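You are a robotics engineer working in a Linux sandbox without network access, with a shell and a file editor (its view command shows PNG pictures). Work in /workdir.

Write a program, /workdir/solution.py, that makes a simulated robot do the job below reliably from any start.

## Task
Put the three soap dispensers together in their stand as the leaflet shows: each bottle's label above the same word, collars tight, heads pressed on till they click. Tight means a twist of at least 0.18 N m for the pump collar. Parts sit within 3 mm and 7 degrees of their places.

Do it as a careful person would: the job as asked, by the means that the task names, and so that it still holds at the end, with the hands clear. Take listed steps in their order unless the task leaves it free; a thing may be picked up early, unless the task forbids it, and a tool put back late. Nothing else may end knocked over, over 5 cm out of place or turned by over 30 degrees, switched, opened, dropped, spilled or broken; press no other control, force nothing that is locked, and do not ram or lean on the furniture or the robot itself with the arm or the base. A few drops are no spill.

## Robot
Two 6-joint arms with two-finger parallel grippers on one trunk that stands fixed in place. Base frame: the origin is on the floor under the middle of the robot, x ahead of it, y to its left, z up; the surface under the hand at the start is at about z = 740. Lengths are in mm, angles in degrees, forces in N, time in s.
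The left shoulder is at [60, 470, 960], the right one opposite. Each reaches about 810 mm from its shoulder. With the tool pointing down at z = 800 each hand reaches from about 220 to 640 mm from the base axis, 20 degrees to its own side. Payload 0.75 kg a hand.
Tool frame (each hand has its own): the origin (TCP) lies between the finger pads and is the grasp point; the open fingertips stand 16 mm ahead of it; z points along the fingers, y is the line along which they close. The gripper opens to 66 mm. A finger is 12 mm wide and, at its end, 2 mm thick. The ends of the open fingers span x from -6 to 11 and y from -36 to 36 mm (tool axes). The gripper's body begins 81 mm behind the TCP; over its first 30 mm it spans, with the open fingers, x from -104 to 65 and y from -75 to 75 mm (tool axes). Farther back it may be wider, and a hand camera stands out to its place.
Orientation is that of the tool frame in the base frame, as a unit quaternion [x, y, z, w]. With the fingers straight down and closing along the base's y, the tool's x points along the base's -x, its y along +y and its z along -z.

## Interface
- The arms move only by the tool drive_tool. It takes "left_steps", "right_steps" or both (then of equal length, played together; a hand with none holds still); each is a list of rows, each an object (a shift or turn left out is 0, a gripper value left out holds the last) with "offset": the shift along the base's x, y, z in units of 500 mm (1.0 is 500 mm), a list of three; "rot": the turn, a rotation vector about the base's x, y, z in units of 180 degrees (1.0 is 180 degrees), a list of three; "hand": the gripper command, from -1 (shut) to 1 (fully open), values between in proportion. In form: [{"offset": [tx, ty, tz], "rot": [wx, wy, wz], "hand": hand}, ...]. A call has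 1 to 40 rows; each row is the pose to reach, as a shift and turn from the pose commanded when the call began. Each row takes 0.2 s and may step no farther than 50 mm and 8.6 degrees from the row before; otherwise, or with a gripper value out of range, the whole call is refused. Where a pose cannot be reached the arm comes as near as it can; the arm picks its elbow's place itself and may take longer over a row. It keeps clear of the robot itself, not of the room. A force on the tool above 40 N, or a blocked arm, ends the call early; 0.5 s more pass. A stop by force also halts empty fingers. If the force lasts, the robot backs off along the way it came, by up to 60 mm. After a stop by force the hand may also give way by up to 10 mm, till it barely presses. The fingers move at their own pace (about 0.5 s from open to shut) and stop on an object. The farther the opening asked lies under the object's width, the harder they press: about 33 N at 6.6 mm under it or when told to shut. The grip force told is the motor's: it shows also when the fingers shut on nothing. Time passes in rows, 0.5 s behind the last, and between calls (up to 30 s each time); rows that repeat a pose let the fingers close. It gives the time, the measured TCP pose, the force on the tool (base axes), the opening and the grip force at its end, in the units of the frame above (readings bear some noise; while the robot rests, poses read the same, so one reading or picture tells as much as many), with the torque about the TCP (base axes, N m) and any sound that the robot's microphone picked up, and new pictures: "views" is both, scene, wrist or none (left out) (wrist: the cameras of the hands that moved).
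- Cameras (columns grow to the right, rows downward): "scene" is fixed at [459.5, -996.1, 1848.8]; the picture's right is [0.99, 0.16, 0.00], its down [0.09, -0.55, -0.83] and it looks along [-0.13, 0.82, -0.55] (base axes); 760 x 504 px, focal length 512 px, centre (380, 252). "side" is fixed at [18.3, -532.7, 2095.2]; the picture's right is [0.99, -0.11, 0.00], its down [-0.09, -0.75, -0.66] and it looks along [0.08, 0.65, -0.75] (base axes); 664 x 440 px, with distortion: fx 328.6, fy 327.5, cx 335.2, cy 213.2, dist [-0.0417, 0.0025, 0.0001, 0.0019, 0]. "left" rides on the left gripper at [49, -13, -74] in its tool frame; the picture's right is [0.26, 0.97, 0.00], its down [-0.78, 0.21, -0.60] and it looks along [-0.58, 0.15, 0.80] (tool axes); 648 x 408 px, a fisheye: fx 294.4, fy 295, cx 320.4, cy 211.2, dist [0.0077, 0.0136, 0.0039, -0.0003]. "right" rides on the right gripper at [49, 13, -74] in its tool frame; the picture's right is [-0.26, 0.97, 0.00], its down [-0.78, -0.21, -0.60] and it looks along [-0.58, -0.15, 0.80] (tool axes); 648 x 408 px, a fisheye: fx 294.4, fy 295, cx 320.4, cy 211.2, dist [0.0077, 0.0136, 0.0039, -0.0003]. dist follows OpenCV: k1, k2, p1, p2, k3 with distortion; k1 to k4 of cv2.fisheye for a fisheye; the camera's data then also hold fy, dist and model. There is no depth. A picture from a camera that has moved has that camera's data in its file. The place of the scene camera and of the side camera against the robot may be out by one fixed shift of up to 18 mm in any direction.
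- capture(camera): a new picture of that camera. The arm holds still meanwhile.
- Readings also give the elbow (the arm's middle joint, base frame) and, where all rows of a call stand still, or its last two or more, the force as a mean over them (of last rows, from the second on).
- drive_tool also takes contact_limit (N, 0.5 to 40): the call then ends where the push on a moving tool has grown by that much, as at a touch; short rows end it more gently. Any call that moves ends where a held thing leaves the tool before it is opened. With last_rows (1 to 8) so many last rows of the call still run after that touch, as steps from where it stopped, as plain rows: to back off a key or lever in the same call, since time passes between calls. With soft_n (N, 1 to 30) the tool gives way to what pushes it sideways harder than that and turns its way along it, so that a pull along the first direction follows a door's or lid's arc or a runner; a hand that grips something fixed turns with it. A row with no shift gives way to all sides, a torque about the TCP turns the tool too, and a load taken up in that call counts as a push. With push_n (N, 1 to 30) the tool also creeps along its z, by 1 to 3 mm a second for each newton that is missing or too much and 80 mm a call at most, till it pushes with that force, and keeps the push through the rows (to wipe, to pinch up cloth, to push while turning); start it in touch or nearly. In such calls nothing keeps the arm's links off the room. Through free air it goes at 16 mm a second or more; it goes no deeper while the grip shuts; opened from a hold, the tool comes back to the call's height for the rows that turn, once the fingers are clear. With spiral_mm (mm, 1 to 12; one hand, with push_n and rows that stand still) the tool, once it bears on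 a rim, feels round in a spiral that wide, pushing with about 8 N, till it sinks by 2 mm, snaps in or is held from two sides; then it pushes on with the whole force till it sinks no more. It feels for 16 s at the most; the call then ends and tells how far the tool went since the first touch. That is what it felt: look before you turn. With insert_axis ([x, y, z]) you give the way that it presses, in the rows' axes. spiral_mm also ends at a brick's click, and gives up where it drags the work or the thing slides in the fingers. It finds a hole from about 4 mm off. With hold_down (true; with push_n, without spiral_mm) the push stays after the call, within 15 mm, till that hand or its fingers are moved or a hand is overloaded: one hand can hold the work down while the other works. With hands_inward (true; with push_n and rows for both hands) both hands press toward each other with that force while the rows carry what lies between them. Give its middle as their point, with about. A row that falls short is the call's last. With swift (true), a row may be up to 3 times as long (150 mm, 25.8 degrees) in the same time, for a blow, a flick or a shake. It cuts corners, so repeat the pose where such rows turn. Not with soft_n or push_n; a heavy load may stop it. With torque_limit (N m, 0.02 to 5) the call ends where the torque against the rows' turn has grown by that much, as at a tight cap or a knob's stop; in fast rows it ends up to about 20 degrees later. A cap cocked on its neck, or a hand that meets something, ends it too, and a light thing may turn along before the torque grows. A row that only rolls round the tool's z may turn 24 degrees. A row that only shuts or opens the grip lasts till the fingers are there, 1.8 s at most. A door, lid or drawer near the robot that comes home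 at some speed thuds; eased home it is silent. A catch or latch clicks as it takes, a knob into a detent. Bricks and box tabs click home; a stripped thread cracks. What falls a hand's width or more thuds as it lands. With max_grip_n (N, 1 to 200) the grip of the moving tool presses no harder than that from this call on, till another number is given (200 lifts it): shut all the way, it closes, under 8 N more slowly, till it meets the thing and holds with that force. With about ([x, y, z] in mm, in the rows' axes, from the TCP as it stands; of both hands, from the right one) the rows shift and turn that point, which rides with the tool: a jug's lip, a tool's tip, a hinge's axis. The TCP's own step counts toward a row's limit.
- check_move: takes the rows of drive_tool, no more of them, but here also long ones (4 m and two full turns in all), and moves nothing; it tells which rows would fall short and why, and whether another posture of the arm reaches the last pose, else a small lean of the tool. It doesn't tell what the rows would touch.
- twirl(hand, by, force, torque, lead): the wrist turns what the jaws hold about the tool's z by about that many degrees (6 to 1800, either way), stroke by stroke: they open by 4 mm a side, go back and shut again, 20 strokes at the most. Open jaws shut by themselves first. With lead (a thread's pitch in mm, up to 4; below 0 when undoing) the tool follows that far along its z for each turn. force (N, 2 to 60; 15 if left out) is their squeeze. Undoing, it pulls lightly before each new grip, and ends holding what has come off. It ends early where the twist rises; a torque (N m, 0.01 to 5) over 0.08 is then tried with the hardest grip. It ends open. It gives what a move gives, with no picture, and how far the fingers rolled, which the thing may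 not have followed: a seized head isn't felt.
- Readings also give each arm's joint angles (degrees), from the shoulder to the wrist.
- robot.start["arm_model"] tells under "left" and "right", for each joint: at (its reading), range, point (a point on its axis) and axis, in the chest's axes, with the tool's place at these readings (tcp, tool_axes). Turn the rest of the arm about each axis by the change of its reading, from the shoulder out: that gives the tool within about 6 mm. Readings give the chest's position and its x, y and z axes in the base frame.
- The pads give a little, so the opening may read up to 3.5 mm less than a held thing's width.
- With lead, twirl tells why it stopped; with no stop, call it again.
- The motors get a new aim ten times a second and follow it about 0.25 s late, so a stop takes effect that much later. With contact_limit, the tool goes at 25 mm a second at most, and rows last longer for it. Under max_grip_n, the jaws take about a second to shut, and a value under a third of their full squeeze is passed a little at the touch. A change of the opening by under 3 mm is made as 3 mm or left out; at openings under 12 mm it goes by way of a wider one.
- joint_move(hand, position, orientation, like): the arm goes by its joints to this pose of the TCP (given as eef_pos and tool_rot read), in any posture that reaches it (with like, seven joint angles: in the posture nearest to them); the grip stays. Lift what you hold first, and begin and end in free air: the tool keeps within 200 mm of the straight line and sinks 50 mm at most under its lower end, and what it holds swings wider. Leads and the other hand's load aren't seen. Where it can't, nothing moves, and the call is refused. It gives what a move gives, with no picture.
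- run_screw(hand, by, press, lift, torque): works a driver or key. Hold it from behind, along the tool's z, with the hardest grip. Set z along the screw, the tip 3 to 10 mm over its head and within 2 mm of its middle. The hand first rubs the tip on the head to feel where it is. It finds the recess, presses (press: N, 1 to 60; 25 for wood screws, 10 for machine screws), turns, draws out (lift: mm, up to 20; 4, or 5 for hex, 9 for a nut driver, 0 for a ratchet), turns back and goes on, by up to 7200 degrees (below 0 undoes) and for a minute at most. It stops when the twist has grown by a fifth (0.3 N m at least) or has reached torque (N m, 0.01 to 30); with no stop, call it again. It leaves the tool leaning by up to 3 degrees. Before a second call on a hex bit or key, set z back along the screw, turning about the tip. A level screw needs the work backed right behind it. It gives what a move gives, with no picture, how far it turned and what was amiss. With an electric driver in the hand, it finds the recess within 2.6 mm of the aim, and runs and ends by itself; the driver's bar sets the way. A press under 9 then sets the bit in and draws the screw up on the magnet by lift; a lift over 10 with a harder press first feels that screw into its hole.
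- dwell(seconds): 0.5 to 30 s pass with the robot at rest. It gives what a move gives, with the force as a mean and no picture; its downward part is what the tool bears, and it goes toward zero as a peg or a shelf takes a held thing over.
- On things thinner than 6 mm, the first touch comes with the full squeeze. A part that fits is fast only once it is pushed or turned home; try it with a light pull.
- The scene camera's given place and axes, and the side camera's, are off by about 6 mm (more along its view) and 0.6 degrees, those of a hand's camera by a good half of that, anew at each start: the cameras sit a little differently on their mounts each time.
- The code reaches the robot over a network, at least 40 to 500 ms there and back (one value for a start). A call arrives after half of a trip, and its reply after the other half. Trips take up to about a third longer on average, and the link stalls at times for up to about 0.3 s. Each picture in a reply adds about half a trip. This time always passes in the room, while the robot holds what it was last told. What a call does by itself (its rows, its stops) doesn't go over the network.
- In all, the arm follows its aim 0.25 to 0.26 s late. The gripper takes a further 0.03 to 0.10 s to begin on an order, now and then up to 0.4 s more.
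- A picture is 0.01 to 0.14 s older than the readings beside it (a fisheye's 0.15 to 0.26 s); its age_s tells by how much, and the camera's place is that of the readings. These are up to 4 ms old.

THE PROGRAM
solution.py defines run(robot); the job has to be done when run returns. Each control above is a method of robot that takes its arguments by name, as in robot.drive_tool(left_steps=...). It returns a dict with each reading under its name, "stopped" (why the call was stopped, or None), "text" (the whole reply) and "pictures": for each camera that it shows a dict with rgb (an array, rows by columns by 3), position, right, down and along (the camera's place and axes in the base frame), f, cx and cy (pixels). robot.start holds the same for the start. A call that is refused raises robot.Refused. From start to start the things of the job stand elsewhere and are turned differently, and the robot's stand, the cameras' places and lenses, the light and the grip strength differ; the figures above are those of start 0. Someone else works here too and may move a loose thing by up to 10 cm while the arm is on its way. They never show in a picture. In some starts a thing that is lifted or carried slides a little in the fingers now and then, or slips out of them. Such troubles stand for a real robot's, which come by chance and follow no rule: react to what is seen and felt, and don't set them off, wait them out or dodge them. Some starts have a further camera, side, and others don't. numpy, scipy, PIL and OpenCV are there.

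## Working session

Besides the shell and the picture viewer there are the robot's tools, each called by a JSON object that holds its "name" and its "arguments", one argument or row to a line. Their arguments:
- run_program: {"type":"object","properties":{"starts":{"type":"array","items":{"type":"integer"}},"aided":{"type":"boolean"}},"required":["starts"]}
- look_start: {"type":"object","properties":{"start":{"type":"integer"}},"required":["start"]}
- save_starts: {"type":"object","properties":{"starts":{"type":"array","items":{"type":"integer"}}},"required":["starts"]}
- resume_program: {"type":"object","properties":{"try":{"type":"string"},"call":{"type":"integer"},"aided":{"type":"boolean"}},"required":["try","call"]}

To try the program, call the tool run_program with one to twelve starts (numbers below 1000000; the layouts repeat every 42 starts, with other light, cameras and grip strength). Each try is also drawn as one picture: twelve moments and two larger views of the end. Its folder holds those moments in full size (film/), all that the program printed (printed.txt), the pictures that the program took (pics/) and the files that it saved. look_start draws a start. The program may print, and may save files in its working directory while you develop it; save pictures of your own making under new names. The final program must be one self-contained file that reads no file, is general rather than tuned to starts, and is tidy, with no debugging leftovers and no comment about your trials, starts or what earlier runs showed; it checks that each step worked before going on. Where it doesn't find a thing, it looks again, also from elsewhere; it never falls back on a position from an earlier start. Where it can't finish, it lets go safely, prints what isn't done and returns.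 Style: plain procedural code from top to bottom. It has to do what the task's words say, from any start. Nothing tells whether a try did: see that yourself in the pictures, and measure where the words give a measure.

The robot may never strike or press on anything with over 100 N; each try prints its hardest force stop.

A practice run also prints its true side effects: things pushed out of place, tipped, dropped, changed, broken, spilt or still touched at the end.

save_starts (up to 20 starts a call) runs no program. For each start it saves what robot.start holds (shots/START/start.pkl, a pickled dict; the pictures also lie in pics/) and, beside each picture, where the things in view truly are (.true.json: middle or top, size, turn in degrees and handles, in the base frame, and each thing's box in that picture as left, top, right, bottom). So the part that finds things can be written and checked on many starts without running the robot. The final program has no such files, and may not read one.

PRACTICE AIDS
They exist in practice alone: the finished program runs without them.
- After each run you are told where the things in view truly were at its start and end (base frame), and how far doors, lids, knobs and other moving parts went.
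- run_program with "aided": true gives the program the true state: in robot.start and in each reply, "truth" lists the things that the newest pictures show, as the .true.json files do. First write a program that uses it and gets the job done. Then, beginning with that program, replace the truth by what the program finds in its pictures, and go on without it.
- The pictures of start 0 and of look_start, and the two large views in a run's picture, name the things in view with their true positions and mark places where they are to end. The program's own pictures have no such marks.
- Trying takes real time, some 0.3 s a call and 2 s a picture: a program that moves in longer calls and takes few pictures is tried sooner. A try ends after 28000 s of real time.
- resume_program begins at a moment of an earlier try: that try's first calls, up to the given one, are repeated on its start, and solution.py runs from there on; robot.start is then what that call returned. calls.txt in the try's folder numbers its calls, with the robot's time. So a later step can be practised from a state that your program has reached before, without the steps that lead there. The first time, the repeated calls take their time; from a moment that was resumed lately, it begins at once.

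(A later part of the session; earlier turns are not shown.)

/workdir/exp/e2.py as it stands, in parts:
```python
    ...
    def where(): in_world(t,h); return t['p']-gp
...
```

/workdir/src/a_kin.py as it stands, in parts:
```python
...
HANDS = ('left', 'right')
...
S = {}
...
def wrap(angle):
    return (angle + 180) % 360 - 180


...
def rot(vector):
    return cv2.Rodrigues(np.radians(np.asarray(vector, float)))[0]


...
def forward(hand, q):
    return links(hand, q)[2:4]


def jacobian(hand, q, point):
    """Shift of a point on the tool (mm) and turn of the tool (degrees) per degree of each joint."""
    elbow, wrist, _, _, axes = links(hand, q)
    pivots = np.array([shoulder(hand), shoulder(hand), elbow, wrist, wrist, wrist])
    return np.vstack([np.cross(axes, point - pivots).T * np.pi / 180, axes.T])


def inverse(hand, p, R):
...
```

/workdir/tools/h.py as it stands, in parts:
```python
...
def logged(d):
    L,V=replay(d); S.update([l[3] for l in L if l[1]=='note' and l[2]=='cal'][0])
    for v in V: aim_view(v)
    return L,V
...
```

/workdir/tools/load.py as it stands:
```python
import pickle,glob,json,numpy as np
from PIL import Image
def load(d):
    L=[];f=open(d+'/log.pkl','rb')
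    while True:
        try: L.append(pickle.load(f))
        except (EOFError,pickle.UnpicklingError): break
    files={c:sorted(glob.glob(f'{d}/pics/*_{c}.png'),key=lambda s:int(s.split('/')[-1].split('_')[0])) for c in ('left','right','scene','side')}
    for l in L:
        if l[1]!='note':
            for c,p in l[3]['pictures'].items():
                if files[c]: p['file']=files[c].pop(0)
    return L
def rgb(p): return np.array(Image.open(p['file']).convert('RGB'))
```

```bash
cd /workdir; cat > /tmp/a.py <<'E'
exec(open('/workdir/tools/h.py').read())
def dump(d,a,b,h='left'):
    L,V=logged(d); print('==',d); prev=None
    for l in L:
        if l[1]!='note' and a<=l[0]<=b:
            o=l[3]; R=Rotation.from_quat(o[h+'_tool_rot']).as_matrix(); q=inverse(h,np.array(o[h+'_eef_pos']),R); p,R=forward(h,q+S['offset'][h])
            r=l[2].get(h+'_steps',[{}])[-1]
            print(l[0],p+R@[0,0,16],q,o[h+'_opening'],o[h+'_ft_force'],len(l[2].get(h+'_steps',[])),np.array(r.get('offset',0))*500,np.array(r.get('rot',0))*180,(o['stopped'] or '')[:100])
dump('runs/013_start96',68,88)
dump('runs/013_start234',65,85)
E
python /tmp/a.py; for s in 318 123 165; do echo == $s; grep variant runs/013_start$s/dev.txt; sed -n '/RELEASED collar/,$p' runs/013_start$s/dev.txt | grep -E "grip.*\[ ?-?[0-9]|roll|more|TWIST|RELEASED|press|tighten 7[23]" | sed 's/the commanded pose is now the measured one//' | cut -c1-190; done
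```

```text
== runs/013_start96
68 [520.14 308.45 917.09] [ 19.12  31.03  69.95  -0.13  82.57 160.57] 47.8 [2.2, -0.6, 4.6] 29 [ -4.33   1.04 -21.74] [  2.92   2.37 160.3 ] 
69 [519.44 308.29 857.93] [ 18.8   32.94  78.35   0.71  70.56 159.76] 47.8 [-9.4, 3.6, 2.6] 7 [ -1.12   1.52 -56.93] [-1.36 -1.33  0.03] 
70 [518.41 309.73 858.33] [ 18.63  32.97  78.22   0.81  71.11 159.46] 47.8 [9.6, -3.6, -2.3] 2 [ 0.52  0.96 11.28] [-0.32 -0.83 -0.2 ] 
71 [519.8  309.14 865.33] [ 18.64  32.1   78.3    0.83  70.98 159.67] 47.8 [10.5, -2.9, -2.7] 2 [ 2.15 -0.02 10.98] [-0.3  -1.42  0.12] 
72 [525.   308.05 876.18] [ 18.61  32.15  76.02   0.71  72.87 159.71] 47.8 [5.4, -1.8, -3.7] 2 [ 6.01 -1.96 11.95] [-0.19 -0.63 -0.22] 
73 [525.52 309.01 876.77] [ 18.44  32.07  76.04   0.82  72.82 159.5 ] 32.2 [6.6, -2.4, -0.5] 2 [-0.25  0.08 -1.37] [0.06 0.17 0.02] 
74 [527.36 307.97 877.74] [  18.96   32.35   75.38   -0.34   73.11 -161.39] 32.2 [16.5, -6.2, -1.6] 15 [0. 0. 0.] [ 0.44  0.3  38.  ] 
75 [527.4  308.65 878.19] [  19.36   32.29   75.41   -1.47   73.16 -160.78] 42.2 [3.5, -1.3, -4.0] 3 [ 1.86 -0.45  1.26] [ 0.78 -0.42  0.28] 
76 [533.11 316.97 892.55] [ 17.66  30.76  75.16  -0.09  73.28 157.92] 42.0 [5.2, 0.9, 9.9] 15 [0. 0. 0.] [ -0.17   0.22 -39.22] 
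77 [532.92 315.33 892.43] [ 17.63  30.08  76.36   0.43  71.74 158.35] 41.8 [5.9, 1.0, 14.6] 2 [-2.52 -1.63 -6.36] [-1.    0.28  0.03] 
78 [532.64 313.9  892.22] [ 17.69  29.71  77.05   0.69  70.86 158.32] 41.8 [4.2, 2.6, 19.0] 2 [-4.79 -8.21 -7.01] [-0.32 -0.02 -0.58] 
79 [529.8 311.  891.2] [ 18.01  29.17  78.17   0.94  69.94 158.19] 41.8 [5.0, 3.6, 35.0] 2 [ -9.89  -5.09 -17.29] [ 0.65  2.18 -0.61] 
80 [522.19 300.21 890.56] [ 19.31  29.08  78.42   1.36  70.57 159.  ] 18.1 [-7.9, 5.2, 31.2] 2 [ 0.72 -0.06  1.8 ] [-0.08 -0.26  0.  ] 
81 [519.97 290.6  885.72] [  20.     28.97   79.62    2.45   68.56 -162.44] 0.0 [-9.8, 3.3, 23.5] 15 [0. 0. 0.] [-0.7   0.81 37.98] 
82 [516.41 264.03 886.64] [  22.49   29.05   79.43    3.73   66.98 -162.96] 41.8 [-6.7, 1.4, 23.0] 3 [ -4.93 -19.62  -1.12] [-1.64 -0.42 -0.12] 
83 [522.09 289.04 875.24] [21.27 29.82 80.3  -0.49 66.58 81.77] 41.6 [-1.7, 5.6, 13.2] 12 [0. 0. 0.] [   3.     -5.84 -116.86] 
84 [523.46 288.22 874.32] [21.14 30.62 79.1  -0.08 67.6  82.25] 41.8 [-7.7, 7.1, 26.0] 2 [ -1.61   3.3  -16.17] [ 0.71  1.97 -0.01] 
85 [522.02 294.37 872.47] [20.23 30.65 79.38  0.68 68.11 80.81] 41.0 [12.9, -2.1, 31.2] 2 [-7.11 13.51 -7.05] [0.21 2.56 0.26] 
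86 [520.95 297.85 872.64] [19.77 30.38 79.81  0.98 68.19 79.93] 41.8 [-6.7, 2.5, -1.4] 2 [-0.28 13.28 -2.56] [0.31 1.   0.01] stopped in row 2 (left hand): the force on the tool passed its limit at 40 N (the readings are from 
87 [522.06 298.45 873.06] [19.74 30.29 79.89  0.78 67.89 79.97] 0.0 [1.6, 0.6, 1.4] 2 [0. 0. 0.] [0. 0. 0.] 
88 [519.36 288.65 874.91] [20.36 30.47 79.21  2.16 68.56 21.89] 0.0 [-7.5, 1.3, 0.6] 6 [0. 0. 0.] [  1.23  -1.42 -57.63] 
== runs/013_start234
65 [481.93 239.98 901.52] [ 30.36  29.31  74.24  -4.94  78.98 160.38] 47.9 [0.6, -0.4, 3.1] 28 [ -3.68   2.7  -25.99] [ -6.87  -8.43 154.21] 
66 [481.47 240.09 848.51] [ 30.16  31.69  80.79  -4.48  68.7  160.09] 48.1 [4.7, -3.2, 5.1] 7 [ -0.68  -0.62 -51.63] [-1.36 -0.71 -0.88] 
67 [481.03 240.28 848.61] [ 30.16  31.67  80.8   -4.46  68.82 160.08] 48.1 [12.9, -7.8, -1.6] 2 [ 0.22 -0.28 10.9 ] [-0.56 -0.76  0.01] 
68 [481.33 239.69 858.37] [ 30.08  30.43  80.93  -4.15  69.09 159.83] 47.9 [9.7, -6.1, -3.3] 2 [ 1.18 -0.83 10.98] [-0.71 -1.03 -0.01] 
69 [484.51 238.65 866.57] [ 30.09  30.39  79.33  -4.36  70.64 159.81] 47.9 [-0.1, -0.3, -4.6] 2 [ 4.62 -3.72 10.09] [-0.16 -0.66  0.02] 
70 [485.1  238.2  867.49] [ 30.06  30.29  79.31  -4.26  70.51 159.74] 32.7 [3.9, -1.9, 0.3] 2 [-0.14  0.19 -0.97] [ 0.07  0.12 -0.01] 
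71 [485.92 236.34 866.7 ] [  30.7    30.82   78.56   -5.44   70.97 -161.07] 32.5 [13.3, -8.8, -1.5] 15 [0. 0. 0.] [-1.75 -2.17 37.9 ] 
72 [484.67 237.02 867.81] [  31.07   30.78   78.43   -6.31   71.58 -160.59] 42.6 [-3.9, 3.5, -3.7] 3 [ 0.02 -0.47 -1.77] [ 0.95 -0.14  0.23] 
73 [486.13 236.75 865.19] [ 30.49  31.12  78.34  -5.06  71.17 159.12] 42.6 [13.1, -7.9, -1.6] 15 [0. 0. 0.] [  1.9    2.91 -39.26] 
74 [483.93 237.92 862.69] [ 30.18  31.02  79.03  -4.32  70.84 158.76] 42.6 [13.7, -8.4, -0.8] 2 [-1.76  2.54 -2.9 ] [-0.57  0.96 -0.01] 
75 [483.41 238.26 863.12] [ 30.12  30.93  79.1   -4.19  70.95 158.24] 42.6 [12.4, -6.8, -2.7] 2 [-0.69  1.39  0.05] [ 0.31  0.27 -0.19] 
76 [483.33 238.79 863.29] [ 30.13  30.78  79.32  -4.33  70.77 158.3 ] 33.2 [9.3, -6.7, -0.8] 2 [-0.07 -0.11 -0.61] [ 0.01  0.05 -0.02] 
77 [483.31 239.79 861.86] [  30.46   31.51   78.38   -5.35   71.98 -162.63] 33.4 [11.5, -6.8, -4.3] 15 [0. 0. 0.] [-0.97 -2.55 37.9 ] 
78 [481.99 240.44 862.51] [  30.8    31.44   78.4    -6.11   72.4  -162.32] 42.6 [0.0, 0.2, -3.0] 3 [ 0.55  0.11 -1.09] [1.11 0.03 0.33] 
79 [483.46 239.25 865.02] [29.86 32.1  76.73 -3.82 74.04 78.08] 42.6 [10.0, -5.6, -0.7] 12 [0. 0. 0.] [   2.88   10.18 -117.21] 
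80 [485.34 241.74 866.4 ] [29.16 31.74 77.07 -3.06 73.59 77.89] 42.6 [8.4, -6.2, -3.9] 2 [2.01 2.91 5.78] [-1.03 -0.38  0.52] 
81 [485.29 242.74 868.69] [29.42 30.56 78.61 -3.88 71.96 77.94] 42.6 [11.1, -6.6, -2.5] 2 [-1.15 -0.41  1.62] [ 0.38 -1.44 -0.89] 
82 [482.47 242.74 862.37] [29.86 30.45 80.09 -4.55 70.47 78.23] 42.6 [11.7, -6.5, -2.0] 2 [-2.73 -0.18 -7.53] [ 0.23 -0.24 -0.4 ] 
83 [482.27 242.64 862.67] [29.88 30.4  80.11 -4.55 70.5  78.25] 33.2 [3.8, -1.2, -0.8] 2 [0.09 0.03 0.07] [ 0.01 -0.02 -0.01] 
84 [480.56 243.44 863.81] [29.3  30.29 80.09 -3.17 71.08 19.01] 33.1 [-4.3, 3.8, -0.2] 6 [0. 0. 0.] [  1.6    3.99 -58.09] 
85 [482.98 244.78 868.26] [28.91 30.31 79.15 -2.9  72.08 -8.48] 32.9 [-5.1, 2.7, -1.4] 36 [0. 0. 0.] [  1.92   4.79 -69.81] stopped in row 16 (left hand): the torque grew by the amount asked; the commanded pose is now the me
== 318
11 77s variant 0
64 201s RELEASED collar ([486.0, 240.0], 124.0, 0, [868.0, 886.0]) seen [-0.44  0.08  3.88] 0.7 0.62 []
70 216s  grip 32.8 [0.76 0.11 0.31]
71 220s  roll 321 [ 1.21 -1.53  4.09] [0.05, -0.02, 0.02] [10.8, -5.9, -3.4] [] (([486.0, 238.0], 161.0, 1, [869.0, 888.0]), ([486.0, 240.0], -86.0, 1))
74 227s  grip 33.6 [0.2  0.87 2.09]
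75 231s  roll 642 [-0.97 -0.21  3.68] [0.13, 0.19, 0.05] [13.1, -9.1, -1.5] [] (([486.0, 240.0], -159.0, 1, [864.0, 882.0]), ([486.0, 240.0], -85.0, 1))
81 241s  grip 32.8 32.7 [-0.31  0.91 -2.11]
82 243s  roll 700 [-0.91  1.78 -1.67] [0.03, -0.2, -0.01] 0.20973113814652322 [] (([486.0, 242.0], 143.0, 1, [862.0, 881.0]), ([486.0, 241.0], -85.0, 1))
89 253s  tighten 721.1 slack 0.23 [0.11, -0.15, -0.01] 32.8 [] (([484.0, 243.0], 123.0, 2, [863.0, 882.0]), ([485.0, 241.0], -85.0, 2))
90 254s  tighten 724.0 slack 0.12 [0.03, -0.3, 0.08] 32.8 [] (([484.0, 243.0], 120.0, 2, [862.0, 882.0]), ([485.0, 242.0], -85.0, 2))
91 256s  tighten 727.0 slack 0.06 [-0.01, -0.28, 0.1] 32.8 [] (([485.0, 243.0], 117.0, 2, [862.0, 882.0]), ([485.0, 242.0], -85.0, 2))
92 257s  tighten 729.4 slack -0.54 [0.21, 0.02, 0.17] 32.8 [] (([485.0, 243.0], 115.0, 2, [862.0, 882.0]), ([485.0, 242.0], -85.0, 2))
93 258s  tighten 732.3 slack -0.56 [0.06, -0.39, 0.17] 32.8 [] (([485.0, 243.0], 113.0, 2, [863.0, 882.0]), ([485.0, 242.0], -85.0, 2))
94 260s  tighten 735.6 slack -0.31 [0.16, -0.17, 0.15] 32.4 [] (([485.0, 243.0], 113.0, 2, [863.0, 882.0]), ([485.0, 242.0], -85.0, 2))
95 261s  tighten 738.4 slack -0.53 [0.03, -0.36, 0.14] 32.0 [] (([485.0, 243.0], 113.0, 2, [863.0, 882.0]), ([486.0, 241.0], -85.0, 2))
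100 270s TWISTED (([485.0, 240.0], 113.0, 0, [862.0, 880.0]), ([485.0, 240.0], -84.0, 0)) [-0.96  0.06 -0.58] 0.5874111327715051
116 300s RELEASED spring ([485.0, 240.0], 3.0, 0, [880.0, 896.0]) seen [0.71 0.21 0.29] 2.3 0.49 []
126 320s  press 4 [0.88 0.72 8.99] [5.5, -2.6, 8.8] [] ([376.0, 101.0], 133.0, 0, [752.0, 773.0])
127 321s  press 8 [0.58 0.88 7.11] [10.2, -6.3, 13.1] [] ([376.0, 101.0], 133.0, 0, [752.0, 773.0])
128 323s  press 12 [-0.9   1.28  2.85] [8.3, -4.7, 12.5] ['heard: snap'] ([376.0, 101.0], 133.0, 0, [752.0, 773.0])
130 327s RELEASED head ([376.0, 101.0], 133.0, 0, [752.0, 773.0]) seen [1.09 0.64 3.  ] 1.5 0.65 []
== 123
11 69s variant 0
67 191s RELEASED collar ([522.0, 298.0], 31.0, 0, [868.0, 886.0]) seen [ 2.75 -1.46  5.38] 1.3 0.69 []
73 205s  grip 32.4 [ 1.92 -0.25  1.99]
74 209s  roll 321 [ 3.52 -1.42  4.91] [-0.12, 0.02, 0.04] [11.1, -4.6, -3.9] [] (([524.0, 298.0], 72.0, 2, [868.0, 887.0]), ([522.0, 299.0], -89.0, 2))
80 219s  grip 33.1 [ 0.27 -0.2  -0.67]
81 223s  roll 642 [1.59 0.68 1.01] [0.22, 0.18, 0.0] [13.1, -5.3, -1.4] [] (([523.0, 300.0], 104.0, 2, [863.0, 882.0]), ([522.0, 299.0], -91.0, 2))
87 232s  grip 32.0 32.7 [ 0.1  -1.79  2.03]
88 234s  roll 701 [-2.15  0.64  5.19] [-0.08, -0.29, 0.03] 0.6271138594450392 [] (([519.0, 301.0], 46.0, 2, [865.0, 884.0]), ([520.0, 299.0], -90.0, 2))
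95 243s  tighten 721.7 slack 0.57 [0.15, -0.17, 0.13] 32.0 [] (([520.0, 302.0], 26.0, 3, [868.0, 888.0]), ([521.0, 300.0], -91.0, 3))
96 244s  tighten 724.2 slack 0.03 [0.16, 0.15, 0.18] 32.0 [] (([520.0, 303.0], 24.0, 3, [868.0, 888.0]), ([521.0, 300.0], -91.0, 3))
97 245s  tighten 726.6 slack -0.53 [-0.01, -0.41, 0.2] 32.0 [] (([520.0, 303.0], 21.0, 3, [869.0, 888.0]), ([521.0, 300.0], -91.0, 3))
98 246s  tighten 729.1 slack -1.06 [0.2, 0.24, 0.38] 32.0 [] (([520.0, 302.0], 19.0, 3, [869.0, 888.0]), ([521.0, 300.0], -91.0, 3))
101 251s TWISTED (([521.0, 298.0], 21.0, 0, [862.0, 880.0]), ([521.0, 298.0], -88.0, 0)) [ 1.36 -0.99 -0.22] 0.6549779290133372
115 279s RELEASED spring ([519.0, 300.0], 21.0, 0, [880.0, 896.0]) seen [ 0.37  1.36 -4.7 ] 3.2 0.49 []
124 297s  press 4 [0.85 0.12 6.41] [2.1, -1.0, 9.7] [] ([510.0, 298.0], -89.0, 2, [901.0, 924.0])
125 298s  press 8 [0.56 0.02 5.41] [7.2, -3.0, 13.5] [] ([510.0, 298.0], -89.0, 2, [901.0, 923.0])
126 300s  press 12 [-0.73  0.58  1.18] [2.1, 0.0, 11.2] ['heard: snap'] ([508.0, 299.0], -89.0, 2, [896.0, 919.0])
128 304s RELEASED head ([509.0, 298.0], -89.0, 2, [896.0, 919.0]) seen [-0.54  0.27  1.24] 0.9 0.65 []
== 165
11 68s variant 2
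66 183s RELEASED collar ([521.0, 298.0], 27.0, 0, [868.0, 886.0]) seen [ 1.88 -0.85  5.1 ] 1.5 0.68 []
72 196s  grip 32.8 [-0.21  0.49  0.41]
73 200s  roll 321 [ 3.4  -0.64  4.18] [0.05, 0.08, -0.02] [16.1, -7.3, -2.7] [] (([524.0, 298.0], 70.0, 2, [868.0, 888.0]), ([522.0, 299.0], -89.0, 2))
77 208s  grip 33.0 [-0.8   0.22 -0.88]
78 211s  roll 641 [0.26 1.45 1.06] [0.09, 0.26, 0.1] [15.4, -4.8, -1.2] [] (([522.0, 301.0], 103.0, 2, [863.0, 882.0]), ([521.0, 299.0], -91.0, 2))
84 220s  grip 32.2 33.2 [0.98 0.07 1.89]
85 223s  roll 700 [-1.1   3.22  4.  ] [-0.08, -0.19, 0.04] -0.030562650369201805 [] (([518.0, 303.0], 45.0, 3, [863.0, 884.0]), ([519.0, 300.0], -89.0, 3))
86 228s  tighten 729.4 slack 0.00 [0.15, 0.21, 0.0] 32.0 ['stopped in row 17 (left hand): the torque grew by the amount asked; '] (([519.0, 306.0], 16.0, 5, [866.0, 887.0]), ([520.0, 302.0],
87 229s  more 729.6 slack -1.86 [-0.12, -0.38, 0.21] 32.0 [] (([519.0, 306.0], 16.0, 5, [867.0, 887.0]), ([520.0, 302.0], -90.0, 5))
88 230s  more 730.5 slack -2.91 [-0.07, -0.39, 0.38] 32.0 [] (([520.0, 306.0], 15.0, 5, [867.0, 887.0]), ([520.0, 302.0], -90.0, 5))
91 235s TWISTED (([522.0, 299.0], 16.0, 0, [862.0, 880.0]), ([522.0, 299.0], -89.0, 0)) [ 1.85 -0.44  0.27] 0.6073585142493816
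101 258s RELEASED spring ([521.0, 299.0], 22.0, 0, [880.0, 896.0]) seen [ 1.26  0.13 -3.71] 1.7 0.44 []
120 290s  press 4 [-1.81 -0.34  7.65] [5.9, -2.1, 8.0] [] ([508.0, 298.0], -89.0, 1, [903.0, 925.0])
121 291s  press 8 [-2.41 -0.08  7.26] [-0.5, 0.1, 9.4] [] ([508.0, 299.0], -90.0, 1, [903.0, 925.0])
122 293s  press 12 [-3.33  0.32  5.5 ] [-4.7, 2.4, 11.0] [] ([507.0, 299.0], -90.0, 1, [901.0, 923.0])
123 294s  press 16 [-5.11  0.18  1.11] [1.9, -0.8, 12.9] ['heard: snap'] ([505.0, 299.0], -90.0, 1, [897.0, 919.0])
125 298s RELEASED head ([509.0, 299.0], -90.0, 1, [896.0, 919.0]) seen [-1.09 -0.03  1.19] 0.2 0.64 []
```

```bash
cd /workdir; cat > /tmp/a.py <<'E'
exec(open('/workdir/tools/h.py').read())
import matplotlib; matplotlib.use('Agg')
E
python -c "import matplotlib" 2>&1; cat > tools/slk.py <<'E'
exec(open('/workdir/tools/h.py').read())
def series(d,h):
    L=[l for l in load(d) if l[1]!='note']; out=[]; cmd=None
    for l in L:
        o=l[3]
        if h+'_eef_pos' not in o: continue
        R=Rotation.from_quat(o[h+'_tool_rot']).as_matrix(); p=np.array(o[h+'_eef_pos']); q=inverse(h,p,R)
        rows=l[2].get(h+'_steps') if l[1]=='drive_tool' else None
        if cmd is None or o.get('stopped') or l[1] not in('drive_tool','capture') or 'push_n' in l[2]: cmd=(p,R); fresh=True; path=[]
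        elif rows:
            path=[inverse(h,*cmd)]+[inverse(h,cmd[0]+500*np.array(r['offset']),rot(180*np.array(r['rot']))@cmd[1]) for r in rows]
            cmd=(cmd[0]+500*np.array(rows[-1]['offset']),rot(180*np.array(rows[-1]['rot']))@cmd[1]); fresh=False
        else: continue
        qc=inverse(h,*cmd)
        if q is None or qc is None or any(x is None for x in path): continue
        J=jacobian(h,q,p); tau=np.degrees(J[:3]).T@np.array(o[h+'_ft_force'])/1000+J[3:].T@np.array(o[h+'_wrist_torque'])
        out.append(dict(n=l[0],q=q,slack=wrap(qc-q),tau=tau,fresh=fresh,path=np.array(path),grip=o[h+'_grip_force'],open=o[h+'_opening']))
    return out
if __name__=='__main__':
  for d in sorted(glob.glob('runs/013*'))+sorted(glob.glob('runs/009*'))[:4]:
    for h in HANDS:
        X=[x for x in series(d,h) if not x['fresh'] and x['grip']<1]
        if len(X)<8: continue
        A=np.array([x['tau'] for x in X]); B=np.array([x['slack'] for x in X]); r=[]
        for j in range(6):
            M=np.c_[A[:,j],np.ones(len(A))]; w=np.ones(len(A))
            for _ in range(5): c=np.linalg.lstsq(M*w[:,None],B[:,j]*w,rcond=None)[0]; e=M@c-B[:,j]; w=1/np.sqrt(1+(e/.15)**2)
            r.append('%6.2f %5.2f (%.2f)'%(c[0],c[1],1.48*np.median(abs(e))))
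        print(d[5:],h[0],len(X),*r)
E
python tools/slk.py
```

```text
Traceback (most recent call last):
  File "<string>", line 1, in <module>
    import matplotlib
ModuleNotFoundError: No module named 'matplotlib'
013_start123 l 64   0.11  0.19 (0.25)  -0.46 -0.28 (0.98)  -0.06 -0.14 (0.49)   0.08 -0.72 (0.33)  -0.03 -0.35 (0.51)   3.47  0.38 (0.58)
013_start123 r 11  -0.28  0.30 (0.27)   1.02 -0.44 (1.00)  -0.24  0.18 (0.52)   3.00 -0.87 (0.59)   0.22 -0.49 (0.80) -10.33  0.58 (0.29)
013_start165 l 61  -0.53  0.04 (0.29)  -0.42 -0.10 (0.94)  -0.09 -0.15 (0.81)  -0.62  0.11 (0.83)  -0.04 -0.31 (0.54)   1.44 -0.07 (0.56)
013_start165 r 11  -0.05  0.25 (0.35)   0.22 -0.33 (1.10)  -0.13  0.52 (0.69)   0.78 -0.62 (0.77)   0.17 -0.68 (0.66) -15.27  0.31 (0.74)
013_start192 l 61   0.03  0.22 (0.23)  -0.29 -0.37 (0.69)  -0.02 -0.06 (0.63)  -0.78 -0.58 (0.68)  -0.09 -0.50 (0.68)  -7.94  0.15 (0.58)
013_start192 r 11   0.11  0.39 (0.40)   1.08  0.03 (1.17)  -0.22  0.23 (0.55)  -1.88 -0.58 (0.29)   0.24 -0.73 (1.38)  -8.11  0.56 (0.92)
013_start234 l 59   0.09  0.01 (0.39)  -0.49 -0.47 (0.96)  -0.07 -0.01 (0.74)  -0.50  0.01 (1.17)   0.06 -0.34 (0.79)   1.30 -0.07 (0.71)
013_start234 r 11  -0.08  0.26 (0.27)   0.32 -0.28 (0.64)  -0.11  0.65 (0.78)  -2.73 -0.44 (0.84)  -0.01 -0.99 (0.90)   4.03  0.59 (0.81)
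013_start276 l 29   0.25  0.03 (0.40)  -0.56 -0.02 (0.65)  -0.06 -0.22 (0.50)  -1.14 -0.03 (1.04)  -0.13 -0.28 (0.51)   2.07 -0.19 (1.20)
013_start276 r 11   0.02  0.11 (0.20)   0.37 -0.14 (1.15)  -0.12  0.65 (0.62)   2.12 -0.86 (0.90)   0.02 -0.92 (1.15)  -1.90  0.38 (0.61)
013_start318 l 63  -0.09  0.05 (0.31)  -0.40 -0.01 (0.91)  -0.25 -0.66 (0.83)  -0.14 -0.32 (0.79)   0.06 -0.23 (1.07)   0.53  0.15 (0.56)
013_start318 r 11  -0.24  0.21 (0.23)  -0.11 -0.43 (1.28)  -0.10  0.69 (0.33)   0.06 -0.71 (0.60)   0.00 -1.00 (0.74)  22.87  0.16 (0.17)
013_start88 l 63  -0.31 -0.11 (0.36)  -0.49 -0.18 (0.57)  -0.11  0.16 (0.91)  -2.19  0.20 (0.97)  -0.09 -0.26 (0.76)   4.17 -0.16 (0.79)
013_start88 r 11  -0.30  0.34 (0.22)  -0.66 -0.15 (1.17)  -0.18  0.30 (0.49)  -3.98 -0.35 (0.78)   0.19 -0.77 (0.60)  12.17  0.43 (0.43)
013_start96 l 49  -0.53  0.13 (0.37)  -0.21 -0.54 (0.99)  -0.22  0.08 (0.92)  -1.59  0.27 (1.03)  -0.01 -0.67 (1.34)   1.68  0.18 (0.66)
013_start96 r 11  -0.01  0.41 (0.28)   0.43 -0.01 (0.81)  -0.16  0.41 (0.91)   0.75 -1.01 (0.64)   0.18 -0.73 (0.88)  -9.04  0.66 (0.74)Traceback (most recent call last):
  File "/workdir/tools/slk.py", line 22, in <module>
    X=[x for x in series(d,h) if not x['fresh'] and x['grip']<1]
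                  ~~~~~~^^^^^
  File "/workdir/tools/slk.py", line 11, in series
    path=[inverse(h,*cmd)]+[inverse(h,cmd[0]+500*np.array(r['offset']),rot(180*np.array(r['rot']))@cmd[1]) for r in rows]
                                                                                        ~^^^^^^^
KeyError: 'rot'
```

```bash
cd /workdir; cat > /tmp/a.py <<'E'
__name__='x'
exec(open('/workdir/tools/slk.py').read())
X=series('runs/013_start234','left'); last=None
for x in X[:75]:
    P=x['path']
    if len(P)<2: print(x['n'],'fresh',x['tau']); last=x['q']; continue
    dP=np.diff(P,axis=0); run=np.zeros(6); way=np.zeros(6)
    for st in dP:
        mv=abs(st)>1e-3; run=np.where(st*way<0,0,run)+abs(st); way=np.where(mv,np.sign(st),way)
    print('%3d %2d'%(x['n'],len(P)-1),'G' if x['grip']>1 else ' ',' | '.join('%6.1f %6.2f %5.2f %5.2f'%((way*run)[j],(x['q']-last)[j],x['slack'][j],x['tau'][j]) for j in (0,1,2,4))); last=x['q']
E
python /tmp/a.py
```

```text
0 fresh [-0.04 -0.09 -0.12 -0.   -0.06  0.05]
  1  6      2.0   2.01  0.02 -0.18 |    7.3   6.69  0.66 -1.21 |    9.9   9.97 -0.09 -1.26 |  -12.6 -12.71  0.08  0.06
  2 11    -32.2 -32.22  0.02  0.28 |  -19.3 -18.36 -0.32  0.03 |   19.6  19.29  0.26 -2.44 |   -1.3  -0.87 -0.38 -1.32
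  3 23    -36.3 -36.51  0.25 -0.01 |    8.5   7.94  0.24  0.23 |   -8.0  -7.51 -0.23  2.29 |   -5.1  -4.80 -0.69  1.58
  4 22      5.6   5.41  0.41  0.22 |   35.6  36.58 -0.75  1.51 |  -47.4 -48.41  0.83  4.12 |   11.7  12.52 -1.47  2.76
  5 38     14.0  14.72 -0.35 -0.18 |  -11.2 -10.95 -1.04 -0.56 |   15.8  16.81 -0.13 -4.09 |   -1.6  -3.53  0.08 -2.70
  6 23     14.7  13.98  0.40 -0.13 |   -1.8  -1.55 -1.13 -0.05 |    2.3   2.05  0.01 -3.55 |   -3.0  -2.82 -0.11 -2.51
  7 21     15.8  16.58 -0.33 -0.01 |    5.7   4.45  0.16 -0.11 |   -7.1  -6.51 -0.61  1.20 |    2.5   2.46 -0.12  1.25
  8 25     11.8  11.11  0.36  0.07 |    0.3   0.14 -0.63  0.83 |    0.0  -0.03 -0.57  0.19 |   -9.7  -9.88  0.08 -0.24
  9 28      8.8   8.72  0.48 -0.20 |    9.5   8.82  0.09  0.86 |  -14.3 -14.29 -0.59  3.36 |   14.1  14.27 -0.10  2.47
 10 20     14.5  14.68  0.25  0.06 |   -3.8  -2.73 -0.96 -0.69 |    2.5   2.70 -0.78 -4.38 |    1.6   0.53  0.91 -3.59
 12 25    -68.9 -67.81 -0.85 -0.10 |    4.1 -35.93  0.94 -0.85 |   74.2  73.39  0.01 -0.89 |  -39.7 -37.78 -0.97 -0.00
 13  7     -1.2  -1.15 -0.88 -0.01 |    7.5   7.48  0.94 -1.27 |    3.2   3.01  0.24 -1.23 |  -12.2 -11.85 -1.30  0.10
 14  2      0.0  -0.15 -0.74  0.13 |    0.0   0.06  0.89 -0.96 |    0.7   0.92  0.02 -1.64 |   -1.3  -1.54 -1.05 -0.35
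 15  2 G    0.0   0.01 -0.74 -0.03 |   -0.1   0.05  0.74 -0.98 |    0.0  -0.01  0.03 -1.95 |   -0.0  -0.04 -1.02 -0.60
 16 30 G   35.4  34.41  0.30 -0.40 |   40.2  23.10  0.29  0.84 |  -64.4 -63.47 -0.92  3.53 |   14.7  43.92  0.12  2.42
 17 12 G   -0.0  10.65  0.40  0.40 |   13.1  11.14 -0.09 -1.43 |   11.2  -1.79  0.50 -1.08 |  -14.6 -10.73 -1.18 -0.02
 18  5 G   -2.6  -2.41  0.17  0.31 |   -4.9  -3.02 -1.95  0.33 |    6.1   5.76  0.85 -3.64 |   -3.0  -2.72 -1.43 -2.77
 19  2 G    0.0  -0.08  0.25  0.51 |    1.3  -0.01 -0.68 -1.30 |    1.3   1.40  0.76 -1.77 |   -2.0  -2.09 -1.36 -0.59
 20  9 G    0.2   0.06  0.39  0.08 |    2.5   1.79 -0.01 -1.81 |    1.6   1.82  0.58 -1.48 |   -3.5  -3.72 -1.17 -0.20
 21  2      0.0  -0.04  0.43  0.01 |   -0.3  -0.01 -0.28 -1.71 |   -0.0   0.08  0.49 -1.47 |   -0.1  -0.07 -1.16 -0.30
 22  5      0.0   0.15  0.29 -0.08 |   -4.5  -2.96 -1.80  2.32 |   -3.2  -2.82  0.10  0.81 |    5.6   5.44 -0.98 -0.61
 23 17     -0.0 -17.63  0.32 -0.17 |   11.6 -17.82  0.95 -1.00 |   45.3  44.28 -0.34 -0.93 |  -28.3 -26.62 -0.08  0.05
 24  7     -0.8  -0.52  0.02  0.33 |    7.5   7.38  1.07 -1.62 |    1.1   1.33 -0.58 -1.78 |   -8.9  -9.10  0.12 -0.35
 25  2     -0.2  -0.30  0.09  0.10 |   -0.0   0.08  0.97 -1.46 |    1.4   1.23 -0.42 -1.81 |   -1.6  -1.27 -0.18 -0.39
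 26  2     -0.1  -0.24  0.26  0.01 |    0.0  -0.02  1.01  0.50 |   -1.0  -0.32 -1.10  2.97 |   -0.9  -0.71 -0.33  1.71
 27  2      0.2  -0.03  0.48 -0.14 |    0.0   0.10  0.91 -0.26 |    0.0  -0.18 -0.92  1.68 |   -0.4  -0.38 -0.33  1.19
 28  2 G   -0.0   0.17  0.29  0.28 |    0.0   0.09  0.82 -0.01 |    0.0  -0.05 -0.87  2.12 |    0.0  -0.37  0.06  1.01
 29 14 G   17.8  17.90  0.23 -0.48 |   33.1  13.53  0.57  0.16 |    1.1 -54.25 -0.91  1.87 |   -1.2  41.07  0.53  1.29
 30  5 G    0.3   0.26  0.29  0.45 |   -6.8  -4.98 -1.21 -0.43 |    8.7   7.99 -0.25 -4.44 |   -3.2  -2.76  0.06 -3.07
 31  2 G    0.1   0.04  0.31  0.33 |    0.8  -0.01 -0.42 -0.82 |    1.4   1.47 -0.33 -3.07 |   -1.9  -1.97  0.09 -1.78
 32  3 G    0.0   0.05  0.28 -0.11 |    1.4   0.46  0.51 -1.87 |    0.6   0.72 -0.46 -1.25 |   -1.0  -1.19  0.29  0.07
 33  2      0.0   0.23  0.05 -0.24 |   -0.0   0.03  0.43 -1.64 |   -0.0  -0.07 -0.39 -1.09 |    0.0   0.09  0.20  0.04
 34  5      0.0   0.00  0.05 -0.09 |   -3.8  -2.33 -1.05  2.53 |   -4.5  -3.86 -1.01  1.76 |    6.2   5.98  0.37  0.01
 35 26     10.0  10.24 -0.23 -0.49 |   19.5  18.76 -0.31 -2.57 |    1.5 -21.52  0.99 -1.86 |  -26.1 -24.00 -1.76 -0.50
 36  5     -0.4  -0.19 -0.47 -0.28 |    1.4   1.24 -0.15 -1.82 |    7.2   7.81  0.42 -2.02 |  -10.7 -11.16 -1.27 -0.85
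 37  2     -0.2  -0.20 -0.46  0.16 |    0.0   0.04 -0.18  0.84 |   -1.9  -1.47  0.03  3.73 |    1.5   1.44 -1.21  2.40
 38  2 G    0.0   0.04 -0.48  0.61 |    0.0   0.08 -0.25  1.25 |    0.0  -0.27  0.30  4.00 |    0.0   0.31 -1.53  2.48
 39  9 G    0.0  -0.16 -0.32 -0.25 |   -6.0  -3.98 -2.29  4.01 |   -7.8  -7.81  0.29  1.87 |   12.1  11.92 -1.37 -0.06
 40 30 G    2.0   1.27  0.34 -0.80 |   -0.5   0.64 -0.30  0.48 |    1.1 -17.79  0.30  1.67 |   55.9  54.60 -0.11  1.65
 41 11 G    0.9   0.81  0.43  0.64 |    1.1  -3.94 -1.11 -0.94 |   18.4  16.99  1.74 -1.82 |   -1.4  -1.20 -1.50 -1.09
 42  2 G    0.4   0.36  0.44 -0.76 |    0.0  -0.05 -1.02  1.67 |   -2.3  -1.08  0.54  2.30 |    1.4   0.63 -0.76  1.15
 43  2 G    0.0  -0.00  0.46  0.05 |    1.4   0.80 -0.42 -1.63 |    2.1   1.24  1.36 -1.06 |   -1.2  -0.88 -1.12  0.12
 44  2 G    0.0   0.02  0.45 -1.75 |   -0.0   0.31 -0.76  0.53 |   -1.9  -1.81  1.31  3.47 |    0.9   1.14 -1.36  3.12
 45 10 G    0.0   0.04  0.41 -0.16 |    2.4   2.02 -0.36 -1.59 |    7.8   7.97  1.10 -1.66 |   -8.0  -8.19 -1.18 -0.48
 46  2 G   -0.2   0.00  0.21 -1.49 |   -0.0   0.07 -0.46  0.59 |   -2.2  -1.41  0.26  3.01 |    1.7   1.38 -0.84  2.41
 47  2 G   -0.0   0.00  0.18 -1.86 |   -0.0   0.03 -0.50  0.99 |   -0.5  -0.60  0.37  3.43 |    0.3   0.31 -0.80  2.56
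 48  9 G   -0.0   0.23 -0.06  1.53 |    1.7   0.78  0.42 -7.89 |    5.0   3.77  1.56 -5.34 |   -5.3  -4.19 -1.91 -0.08
 49  3      0.3   0.11  0.09  0.79 |   -0.0   0.29  0.12 -3.08 |   -0.5   0.47  0.59 -2.43 |    0.9  -0.32 -0.67 -0.28
 50  5      0.0  -0.11  0.20  0.82 |   -3.3  -1.29 -1.85  1.46 |   -3.5  -3.39  0.51 -1.25 |    4.6   4.71 -0.78 -2.08
 51 18      0.0   0.51  0.19 -0.30 |   14.7 -30.61  1.03 -1.52 |   66.7  65.93 -0.26 -1.34 |  -57.1 -55.80 -0.30  0.03
 52  7     -0.6  -0.59  0.19  0.15 |    7.6   7.56  1.11 -1.17 |    1.0   1.23 -0.45 -0.93 |   -9.7  -9.83 -0.19  0.05
 53  2 G    0.0  -0.09  0.30  0.38 |   -0.2   0.03  0.92 -1.23 |    0.0   0.03 -0.48 -1.26 |   -0.0  -0.12 -0.07 -0.16
 54 14 G  -12.8 -12.53  0.01 -0.14 |   34.3  12.92  0.62 -0.45 |    1.2 -59.45 -1.03  1.20 |   -1.3  47.26  0.35  1.43
 55  5 G    0.3  -0.01  0.30  0.14 |   -7.2  -5.32 -1.29 -0.13 |    8.7   7.79 -0.10 -4.08 |   -3.3  -2.89 -0.08 -3.09
 56  5 G    0.1   0.02  0.32 -0.08 |    2.1   0.52  0.33 -1.97 |    3.5   3.88 -0.45 -2.01 |   -4.4  -4.70  0.25 -0.43
 57  2 G    0.0   0.01  0.33  0.00 |    0.0   0.06  0.30  1.35 |   -1.0  -0.16 -1.35  3.51 |    0.6   0.35  0.47  1.91
 58  2 G    0.0  -0.01  0.35 -0.08 |    0.0   0.06  0.24  0.75 |   -0.3  -0.63 -1.06  2.64 |    0.2   0.29  0.34  1.62
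 59  3 G    0.0   0.03  0.33 -0.69 |    0.6   0.12  0.67 -1.88 |    2.1   1.89 -0.83 -1.78 |   -2.1  -2.34  0.56 -0.30
 60  2 G    0.0   0.02  0.31  0.08 |    0.0   0.17  0.50 -0.44 |    0.0  -0.04 -0.79  1.07 |   -0.3   0.08  0.19  1.00
 61  2 G   -0.1   0.04  0.18  0.13 |    0.0  -0.00  0.50 -1.38 |    0.0   0.11 -0.90 -0.56 |   -0.3  -0.34  0.25  0.39
 62  5 G   -0.1  -0.05  0.13  0.28 |    1.1   0.83  0.77 -1.54 |    1.4   1.09 -0.61 -1.47 |   -1.7  -1.84  0.42 -0.25
 63  3      0.0   0.01  0.12 -0.02 |   -0.3   0.05  0.42 -0.72 |   -0.0  -0.03 -0.59  0.41 |    0.0   0.20  0.22  0.44
 64  5      0.0  -0.04  0.16  0.26 |   -3.6  -1.94 -1.29  1.77 |   -4.5  -4.44 -0.70 -0.05 |    6.3   6.41  0.14 -0.96
 65 28     -0.0   0.21 -0.39  0.04 |    2.4   2.23 -0.36 -1.35 |    2.5  -1.87  0.97 -0.90 |   -3.5   2.87 -1.61  0.05
 66  7     -0.2  -0.20 -0.43  0.25 |    2.4   2.38 -0.39 -2.70 |    6.3   6.55  0.75 -2.90 |  -10.0 -10.28 -1.38 -0.84
 67  2     -0.0  -0.00 -0.46  0.33 |   -1.4  -0.02 -1.73 -0.64 |    0.1   0.01  0.86 -4.35 |    0.3   0.12 -1.20 -3.07
 68  2     -0.0  -0.09 -0.40  0.42 |   -1.3  -1.24 -1.81  0.41 |    0.0   0.13  0.74 -2.87 |    0.0   0.26 -1.42 -2.55
 69  2      0.2   0.02 -0.22  0.16 |    0.0  -0.05 -1.74  1.96 |   -2.1  -1.60  0.29  1.01 |    1.4   1.55 -1.58 -0.29
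 70  2 G   -0.0  -0.03 -0.21 -0.07 |    0.1  -0.10 -1.53 -0.38 |    0.0  -0.02  0.31 -1.31 |    0.0  -0.13 -1.43 -0.79
 71 15 G   -0.6   0.64 -0.28  0.65 |   -2.8   0.53 -2.12 -0.14 |    4.8  -0.75  1.23 -4.06 |   -6.1   0.46 -2.05 -2.91
 72  3      0.4   0.37 -0.24 -0.56 |    0.4  -0.04 -1.65  1.86 |   -0.3  -0.13  1.03  2.27 |    0.3   0.60 -2.31  0.72
 73 15      0.5  -0.58 -0.23  0.26 |   -2.7   0.35 -1.94 -0.03 |    4.7  -0.09  0.94 -3.82 |   -5.9  -0.41 -1.73 -2.75
 74  2     -0.6  -0.31 -0.49  0.42 |    0.0  -0.11 -1.83 -0.63 |    0.5   0.70  0.77 -4.43 |   -0.0  -0.33 -1.44 -3.01
 75  2     -0.0  -0.06 -0.48 -0.01 |    0.0  -0.09 -1.75  0.11 |   -0.0   0.07  0.70 -3.65 |    0.4   0.11 -1.16 -2.96
```

```bash
cd /workdir; sed -i 's/J=jacobian(h,q,p); tau=.*/J=jacobian(h,q,links(h,q)[1]); tau=np.degrees(J[:3]).T@np.array(o[h+"_ft_force"])\/1000; tau[3:]=J[3:,3:].T@np.array(o[h+"_wrist_torque"])/; s/r\[.rot.\]/r.get("rot",[0,0,0])/g; s/rows\[-1\]\[.rot.\]/rows[-1].get("rot",[0,0,0])/; s/r\[.offset.\]/r.get("offset",[0,0,0])/g;s/rows\[-1\]\[.offset.\]/rows[-1].get("offset",[0,0,0])/' tools/slk.py; cat > /tmp/a.py <<'E'
__name__='x'
exec(open('/workdir/tools/slk.py').read())
X=series('runs/013_start165','left'); last=None
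for x in X[80:]:
    P=x['path']
    if len(P)<2: print(x['n'],'fresh',x['tau']); last=x['q']; continue
    if last is None: last=x['q']
    dP=np.diff(P,axis=0); run=np.zeros(6); way=np.zeros(6)
    for st in dP:
        mv=abs(st)>1e-3; run=np.where(st*way<0,0,run)+abs(st); way=np.where(mv,np.sign(st),way)
    print('%3d %2d'%(x['n'],len(P)-1),'G' if x['grip']>1 else ' ',' | '.join('%5.1f %5.2f %5.2f'%((way*run)[j],x['slack'][j],x['tau'][j]) for j in range(6))); last=x['q']
E
python /tmp/a.py
```

```text
 81  2    -0.4 -0.42 -0.02 |   0.1 -0.70  2.25 |  -1.0 -0.94  1.74 |   0.5  0.56 -0.10 |   0.3  0.12 -0.24 |  -1.0 -0.57 -0.01
 82  2     0.4 -0.17 -0.17 |  -0.0 -0.82  2.45 |   0.9 -0.46 -1.29 |  -1.1  0.39  0.09 |  -1.4  0.00  0.29 |   0.4 -0.23 -0.00
 83  2     0.3 -0.12 -0.61 |  -0.0 -0.72  2.70 |   0.3 -0.30 -0.40 |  -0.3  0.47  0.05 |   0.3  0.31 -0.24 |   0.5 -0.16 -0.02
 84  2 G  -0.0 -0.19  0.13 |   0.1 -0.62  1.33 |  -0.1 -0.46 -1.08 |   0.0  0.46  0.00 |  -0.0  0.16  0.24 |  -0.0 -0.17 -0.02
 85  6 G   0.0  0.17 -0.27 |   0.4 -0.18 -0.72 |  -0.8 -0.94 -0.18 |  -0.0 -0.29  0.02 |   1.0  0.46 -0.20 | -58.8 -0.45  0.05
86 fresh [ 0.17  0.63 -1.06 -0.06  0.25 -0.  ]
 87  2 G   0.0 -0.00 -0.22 |   0.0  0.03  0.53 |   0.0  0.04  1.96 |   0.0  0.00  0.05 |   0.0 -0.08 -0.39 |  -2.0 -1.86  0.22
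 88  2 G   0.0  0.00  0.64 |   0.0  0.00  0.75 |   0.0  0.09  1.14 |   0.0  0.02  0.05 |   0.0 -0.09 -0.38 |  -2.0 -2.91  0.39
 89  4     0.0 -0.01  0.21 |   0.0 -0.00 -0.37 |   0.0  0.11  0.59 |   0.0  0.01 -0.01 |   0.0 -0.09 -0.29 |   2.8 -0.36  0.03
 90  1     0.0 -0.00  0.11 |   0.0  0.05 -0.53 |   0.0  0.02  0.32 |   0.0  0.12  0.10 |   0.0  0.00 -0.07 |  11.3 -0.27  0.01
 91  7     0.0 -0.01  0.13 |  -3.1 -1.16  2.57 |  -5.4  0.05  1.45 |  -0.3  0.16 -0.08 |   7.4 -0.06 -0.25 |   0.5 -0.32 -0.05
 92 16     0.0  0.38 -0.38 |   7.9  1.51 -2.56 |  12.7 -0.49 -1.54 |   0.0  0.15  0.07 | -20.2 -0.28  0.29 |  -2.9 -0.10  0.06
 93  7     0.3  0.37  0.09 |   5.2  1.37 -2.36 |  -1.2 -1.59  0.17 |   0.2  0.22 -0.10 |  -5.4  0.30  0.26 |   0.2  0.08 -0.08
 94  2 G  -0.0  0.19 -0.40 |  -0.0  1.10 -0.77 |   0.1 -1.36 -0.17 |  -0.0  0.32 -0.09 |   0.0  0.35  0.20 |  -0.0 -0.34 -0.06
 95 18 G -36.4 -0.18  0.33 |   1.3 -0.26  0.16 |   4.6  0.26 -1.37 |   0.0  0.45  0.05 |  -2.6  0.04  0.29 |   9.7 -0.31 -0.01
 96  5 G  -0.5 -0.44  0.22 |  -6.5 -1.45  3.48 |   8.8  0.98 -0.75 |   0.7  0.71 -0.07 |  -3.2 -0.61  0.27 |  -1.4 -0.81  0.03
 97  2 G  -0.3 -0.35  0.46 |  -0.2 -1.15  2.64 |   2.2  0.64 -1.31 |   0.3  0.47 -0.08 |  -2.5 -0.34  0.27 |  -0.4 -0.84  0.01
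 98  2 G   0.2 -0.15 -0.33 |   1.8  0.41 -1.45 |   1.2  0.53 -0.37 |  -0.2  0.29 -0.01 |  -1.5 -0.19 -0.07 |  -0.0 -0.46 -0.03
 99  6 G   0.1 -0.08 -0.08 |   1.0  0.57 -1.82 |   1.7  0.40 -1.36 |  -0.2  0.12  0.03 |  -2.4 -0.07  0.31 |   0.3 -0.21 -0.01
100  2    -0.1 -0.15 -0.33 |  -0.3  0.39 -1.03 |  -0.0  0.23 -0.43 |   0.2  0.26 -0.05 |  -0.1 -0.35  0.28 |  -0.3 -0.58 -0.01
101  5    -0.0 -0.15  0.05 |  -3.4 -1.69  3.27 |  -4.7  0.58  1.55 |  -0.0  0.21 -0.06 |   6.4 -0.42 -0.23 |   0.2 -0.39 -0.01
102 10    -0.0  0.22 -0.18 |  10.5  0.66 -1.71 |  29.2  0.57 -1.26 |   0.0  0.56  0.05 | -27.1 -0.39  0.27 |  -0.1 -0.62  0.04
103  7     0.4  0.29 -0.11 |   5.8  1.37 -1.53 |  -0.5 -0.95  0.15 |   0.3  0.43 -0.09 |  -6.2  0.07  0.19 |  -0.3 -0.52 -0.06
104  2     0.1  0.25 -0.31 |   0.8  1.21 -1.31 |  -1.1 -1.17  1.40 |  -0.2  0.41  0.12 |   0.4  0.47 -0.17 |   0.2 -0.60  0.10
105  2 G   0.0  0.20  0.24 |   0.0  1.10 -0.92 |   0.1 -0.92  1.62 |   0.0  0.58  0.05 |  -0.0  0.09 -0.26 |   0.0 -0.87  0.02
106 10     0.0 -0.05  0.11 | -13.8 -0.67  2.72 |  -6.2 -0.25  1.60 |  -0.1  0.13 -0.09 |  18.7 -0.30 -0.27 |   0.3 -0.29  0.01
107 11    -0.0 -0.03 -0.18 |  13.9  1.59 -1.22 |  27.7 -0.19 -1.03 |   0.1 -0.12  0.00 | -26.5 -0.45  0.27 | -20.8 -0.27 -0.01
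108  7     0.3  0.31 -0.29 |   6.6  1.65 -1.38 |  -0.0 -0.50 -1.00 |  -0.4 -0.35  0.07 |  -7.5 -0.21  0.28 |   0.1 -0.02  0.09
109  2     0.1  0.42 -0.27 |   0.0  1.52 -1.76 |   0.0 -0.55 -0.35 |  -0.2 -0.43  0.08 |  -0.8 -0.52  0.09 |   0.2  0.09  0.08
110  2     0.1  0.38 -0.54 |   0.0  1.35 -1.19 |   0.0 -0.49  0.01 |  -0.1 -0.44  0.08 |  -0.4 -0.50  0.22 |   0.1  0.35  0.06
111  2 G   0.0  0.36 -0.13 |   0.0  1.36 -0.93 |   0.0 -0.50 -0.49 |   0.0 -0.33  0.05 |   0.0 -0.14  0.26 |  -0.0  0.13  0.05
112 13 G  -5.8 -0.24 -0.28 |  31.0 -0.00 -1.50 |   1.0  0.46  1.20 |  -0.4  0.39 -0.08 |  -1.1 -0.23 -0.27 |  14.0 -0.24 -0.06
113  5 G  -0.4 -0.17  0.47 |  -7.6 -1.25  3.16 |   9.2  0.60 -0.80 |   0.8  0.26 -0.08 |  -3.4 -0.16  0.29 |  -0.9 -0.66 -0.00
114  3 G   0.2  0.08 -0.03 |   1.9  0.64 -1.32 |   1.8  0.14 -1.17 |  -0.2  0.01  0.03 |  -2.0 -0.12  0.29 |  -0.2 -0.24  0.01
115  2 G   0.1  0.15 -0.26 |   0.0  0.61 -1.65 |   0.0  0.05 -0.44 |  -0.1 -0.10  0.04 |  -0.4 -0.30  0.25 |   0.4  0.09 -0.05
116  2 G   0.1  0.04  0.16 |   0.0  0.33 -0.78 |  -0.8 -0.18 -0.33 |  -0.1  0.19 -0.06 |   0.4 -0.00  0.28 |   0.3 -0.39 -0.04
117  2 G  -0.2 -0.15  0.09 |   0.0  0.41  0.07 |  -0.5 -0.79  0.82 |   0.2  0.42 -0.09 |   0.5  0.70 -0.17 |  -0.4 -0.79 -0.00
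118  2 G  -0.1 -0.23  0.25 |   0.0  0.39 -0.72 |  -0.2 -0.58  1.27 |   0.2  0.26  0.08 |   0.6  0.30 -0.26 |  -0.4 -0.52  0.02
119  3 G  -0.1 -0.26 -0.04 |   0.3  0.60 -2.89 |   2.0  0.69 -1.83 |  -0.2  0.12  0.02 |  -1.9 -0.59  0.31 |   0.2 -0.21 -0.03
120  2 G   0.2 -0.12 -0.11 |   0.3  0.88 -2.90 |  -0.2  0.25 -2.75 |   0.2  0.27  0.06 |   0.9  0.37  0.20 |  -0.4 -0.66  0.02
121  3 G   0.0 -0.13  0.05 |   0.3  1.12 -4.72 |   0.4  0.75 -2.72 |   0.0  0.36  0.09 |  -0.1  0.02  0.19 |   0.0 -0.57 -0.03
122  4 G   0.0 -0.07 -0.25 |   0.4  1.41 -6.29 |   0.1  0.77 -2.87 |  -0.1  0.23  0.07 |   0.2  0.15 -0.27 |  -0.1 -0.60 -0.04
123  4 G  -0.0 -0.22  0.02 |   0.5  1.73 -6.04 |   0.3  0.48 -3.91 |   0.1  0.34  0.12 |   0.1  0.60 -0.31 |  -0.0 -0.68  0.02
124  4     0.0 -0.23 -0.03 |  -1.3  0.45 -0.98 |  -0.3 -0.07 -1.36 |   0.0  0.34  0.02 |  -0.0  0.23  0.29 |  -0.0 -0.70 -0.00
125  5     0.0 -0.27 -0.09 |  -2.9 -1.13  3.19 |  -5.8 -0.36  1.51 |  -0.0  0.40  0.00 |   6.8  0.22 -0.25 |   0.0 -0.45  0.04
126  2     0.0 -0.29 -0.02 |   0.0 -1.14  3.52 |   0.0 -0.26  1.69 |   0.0  0.42 -0.01 |   0.0  0.25 -0.29 |   0.0 -0.47 -0.01
```

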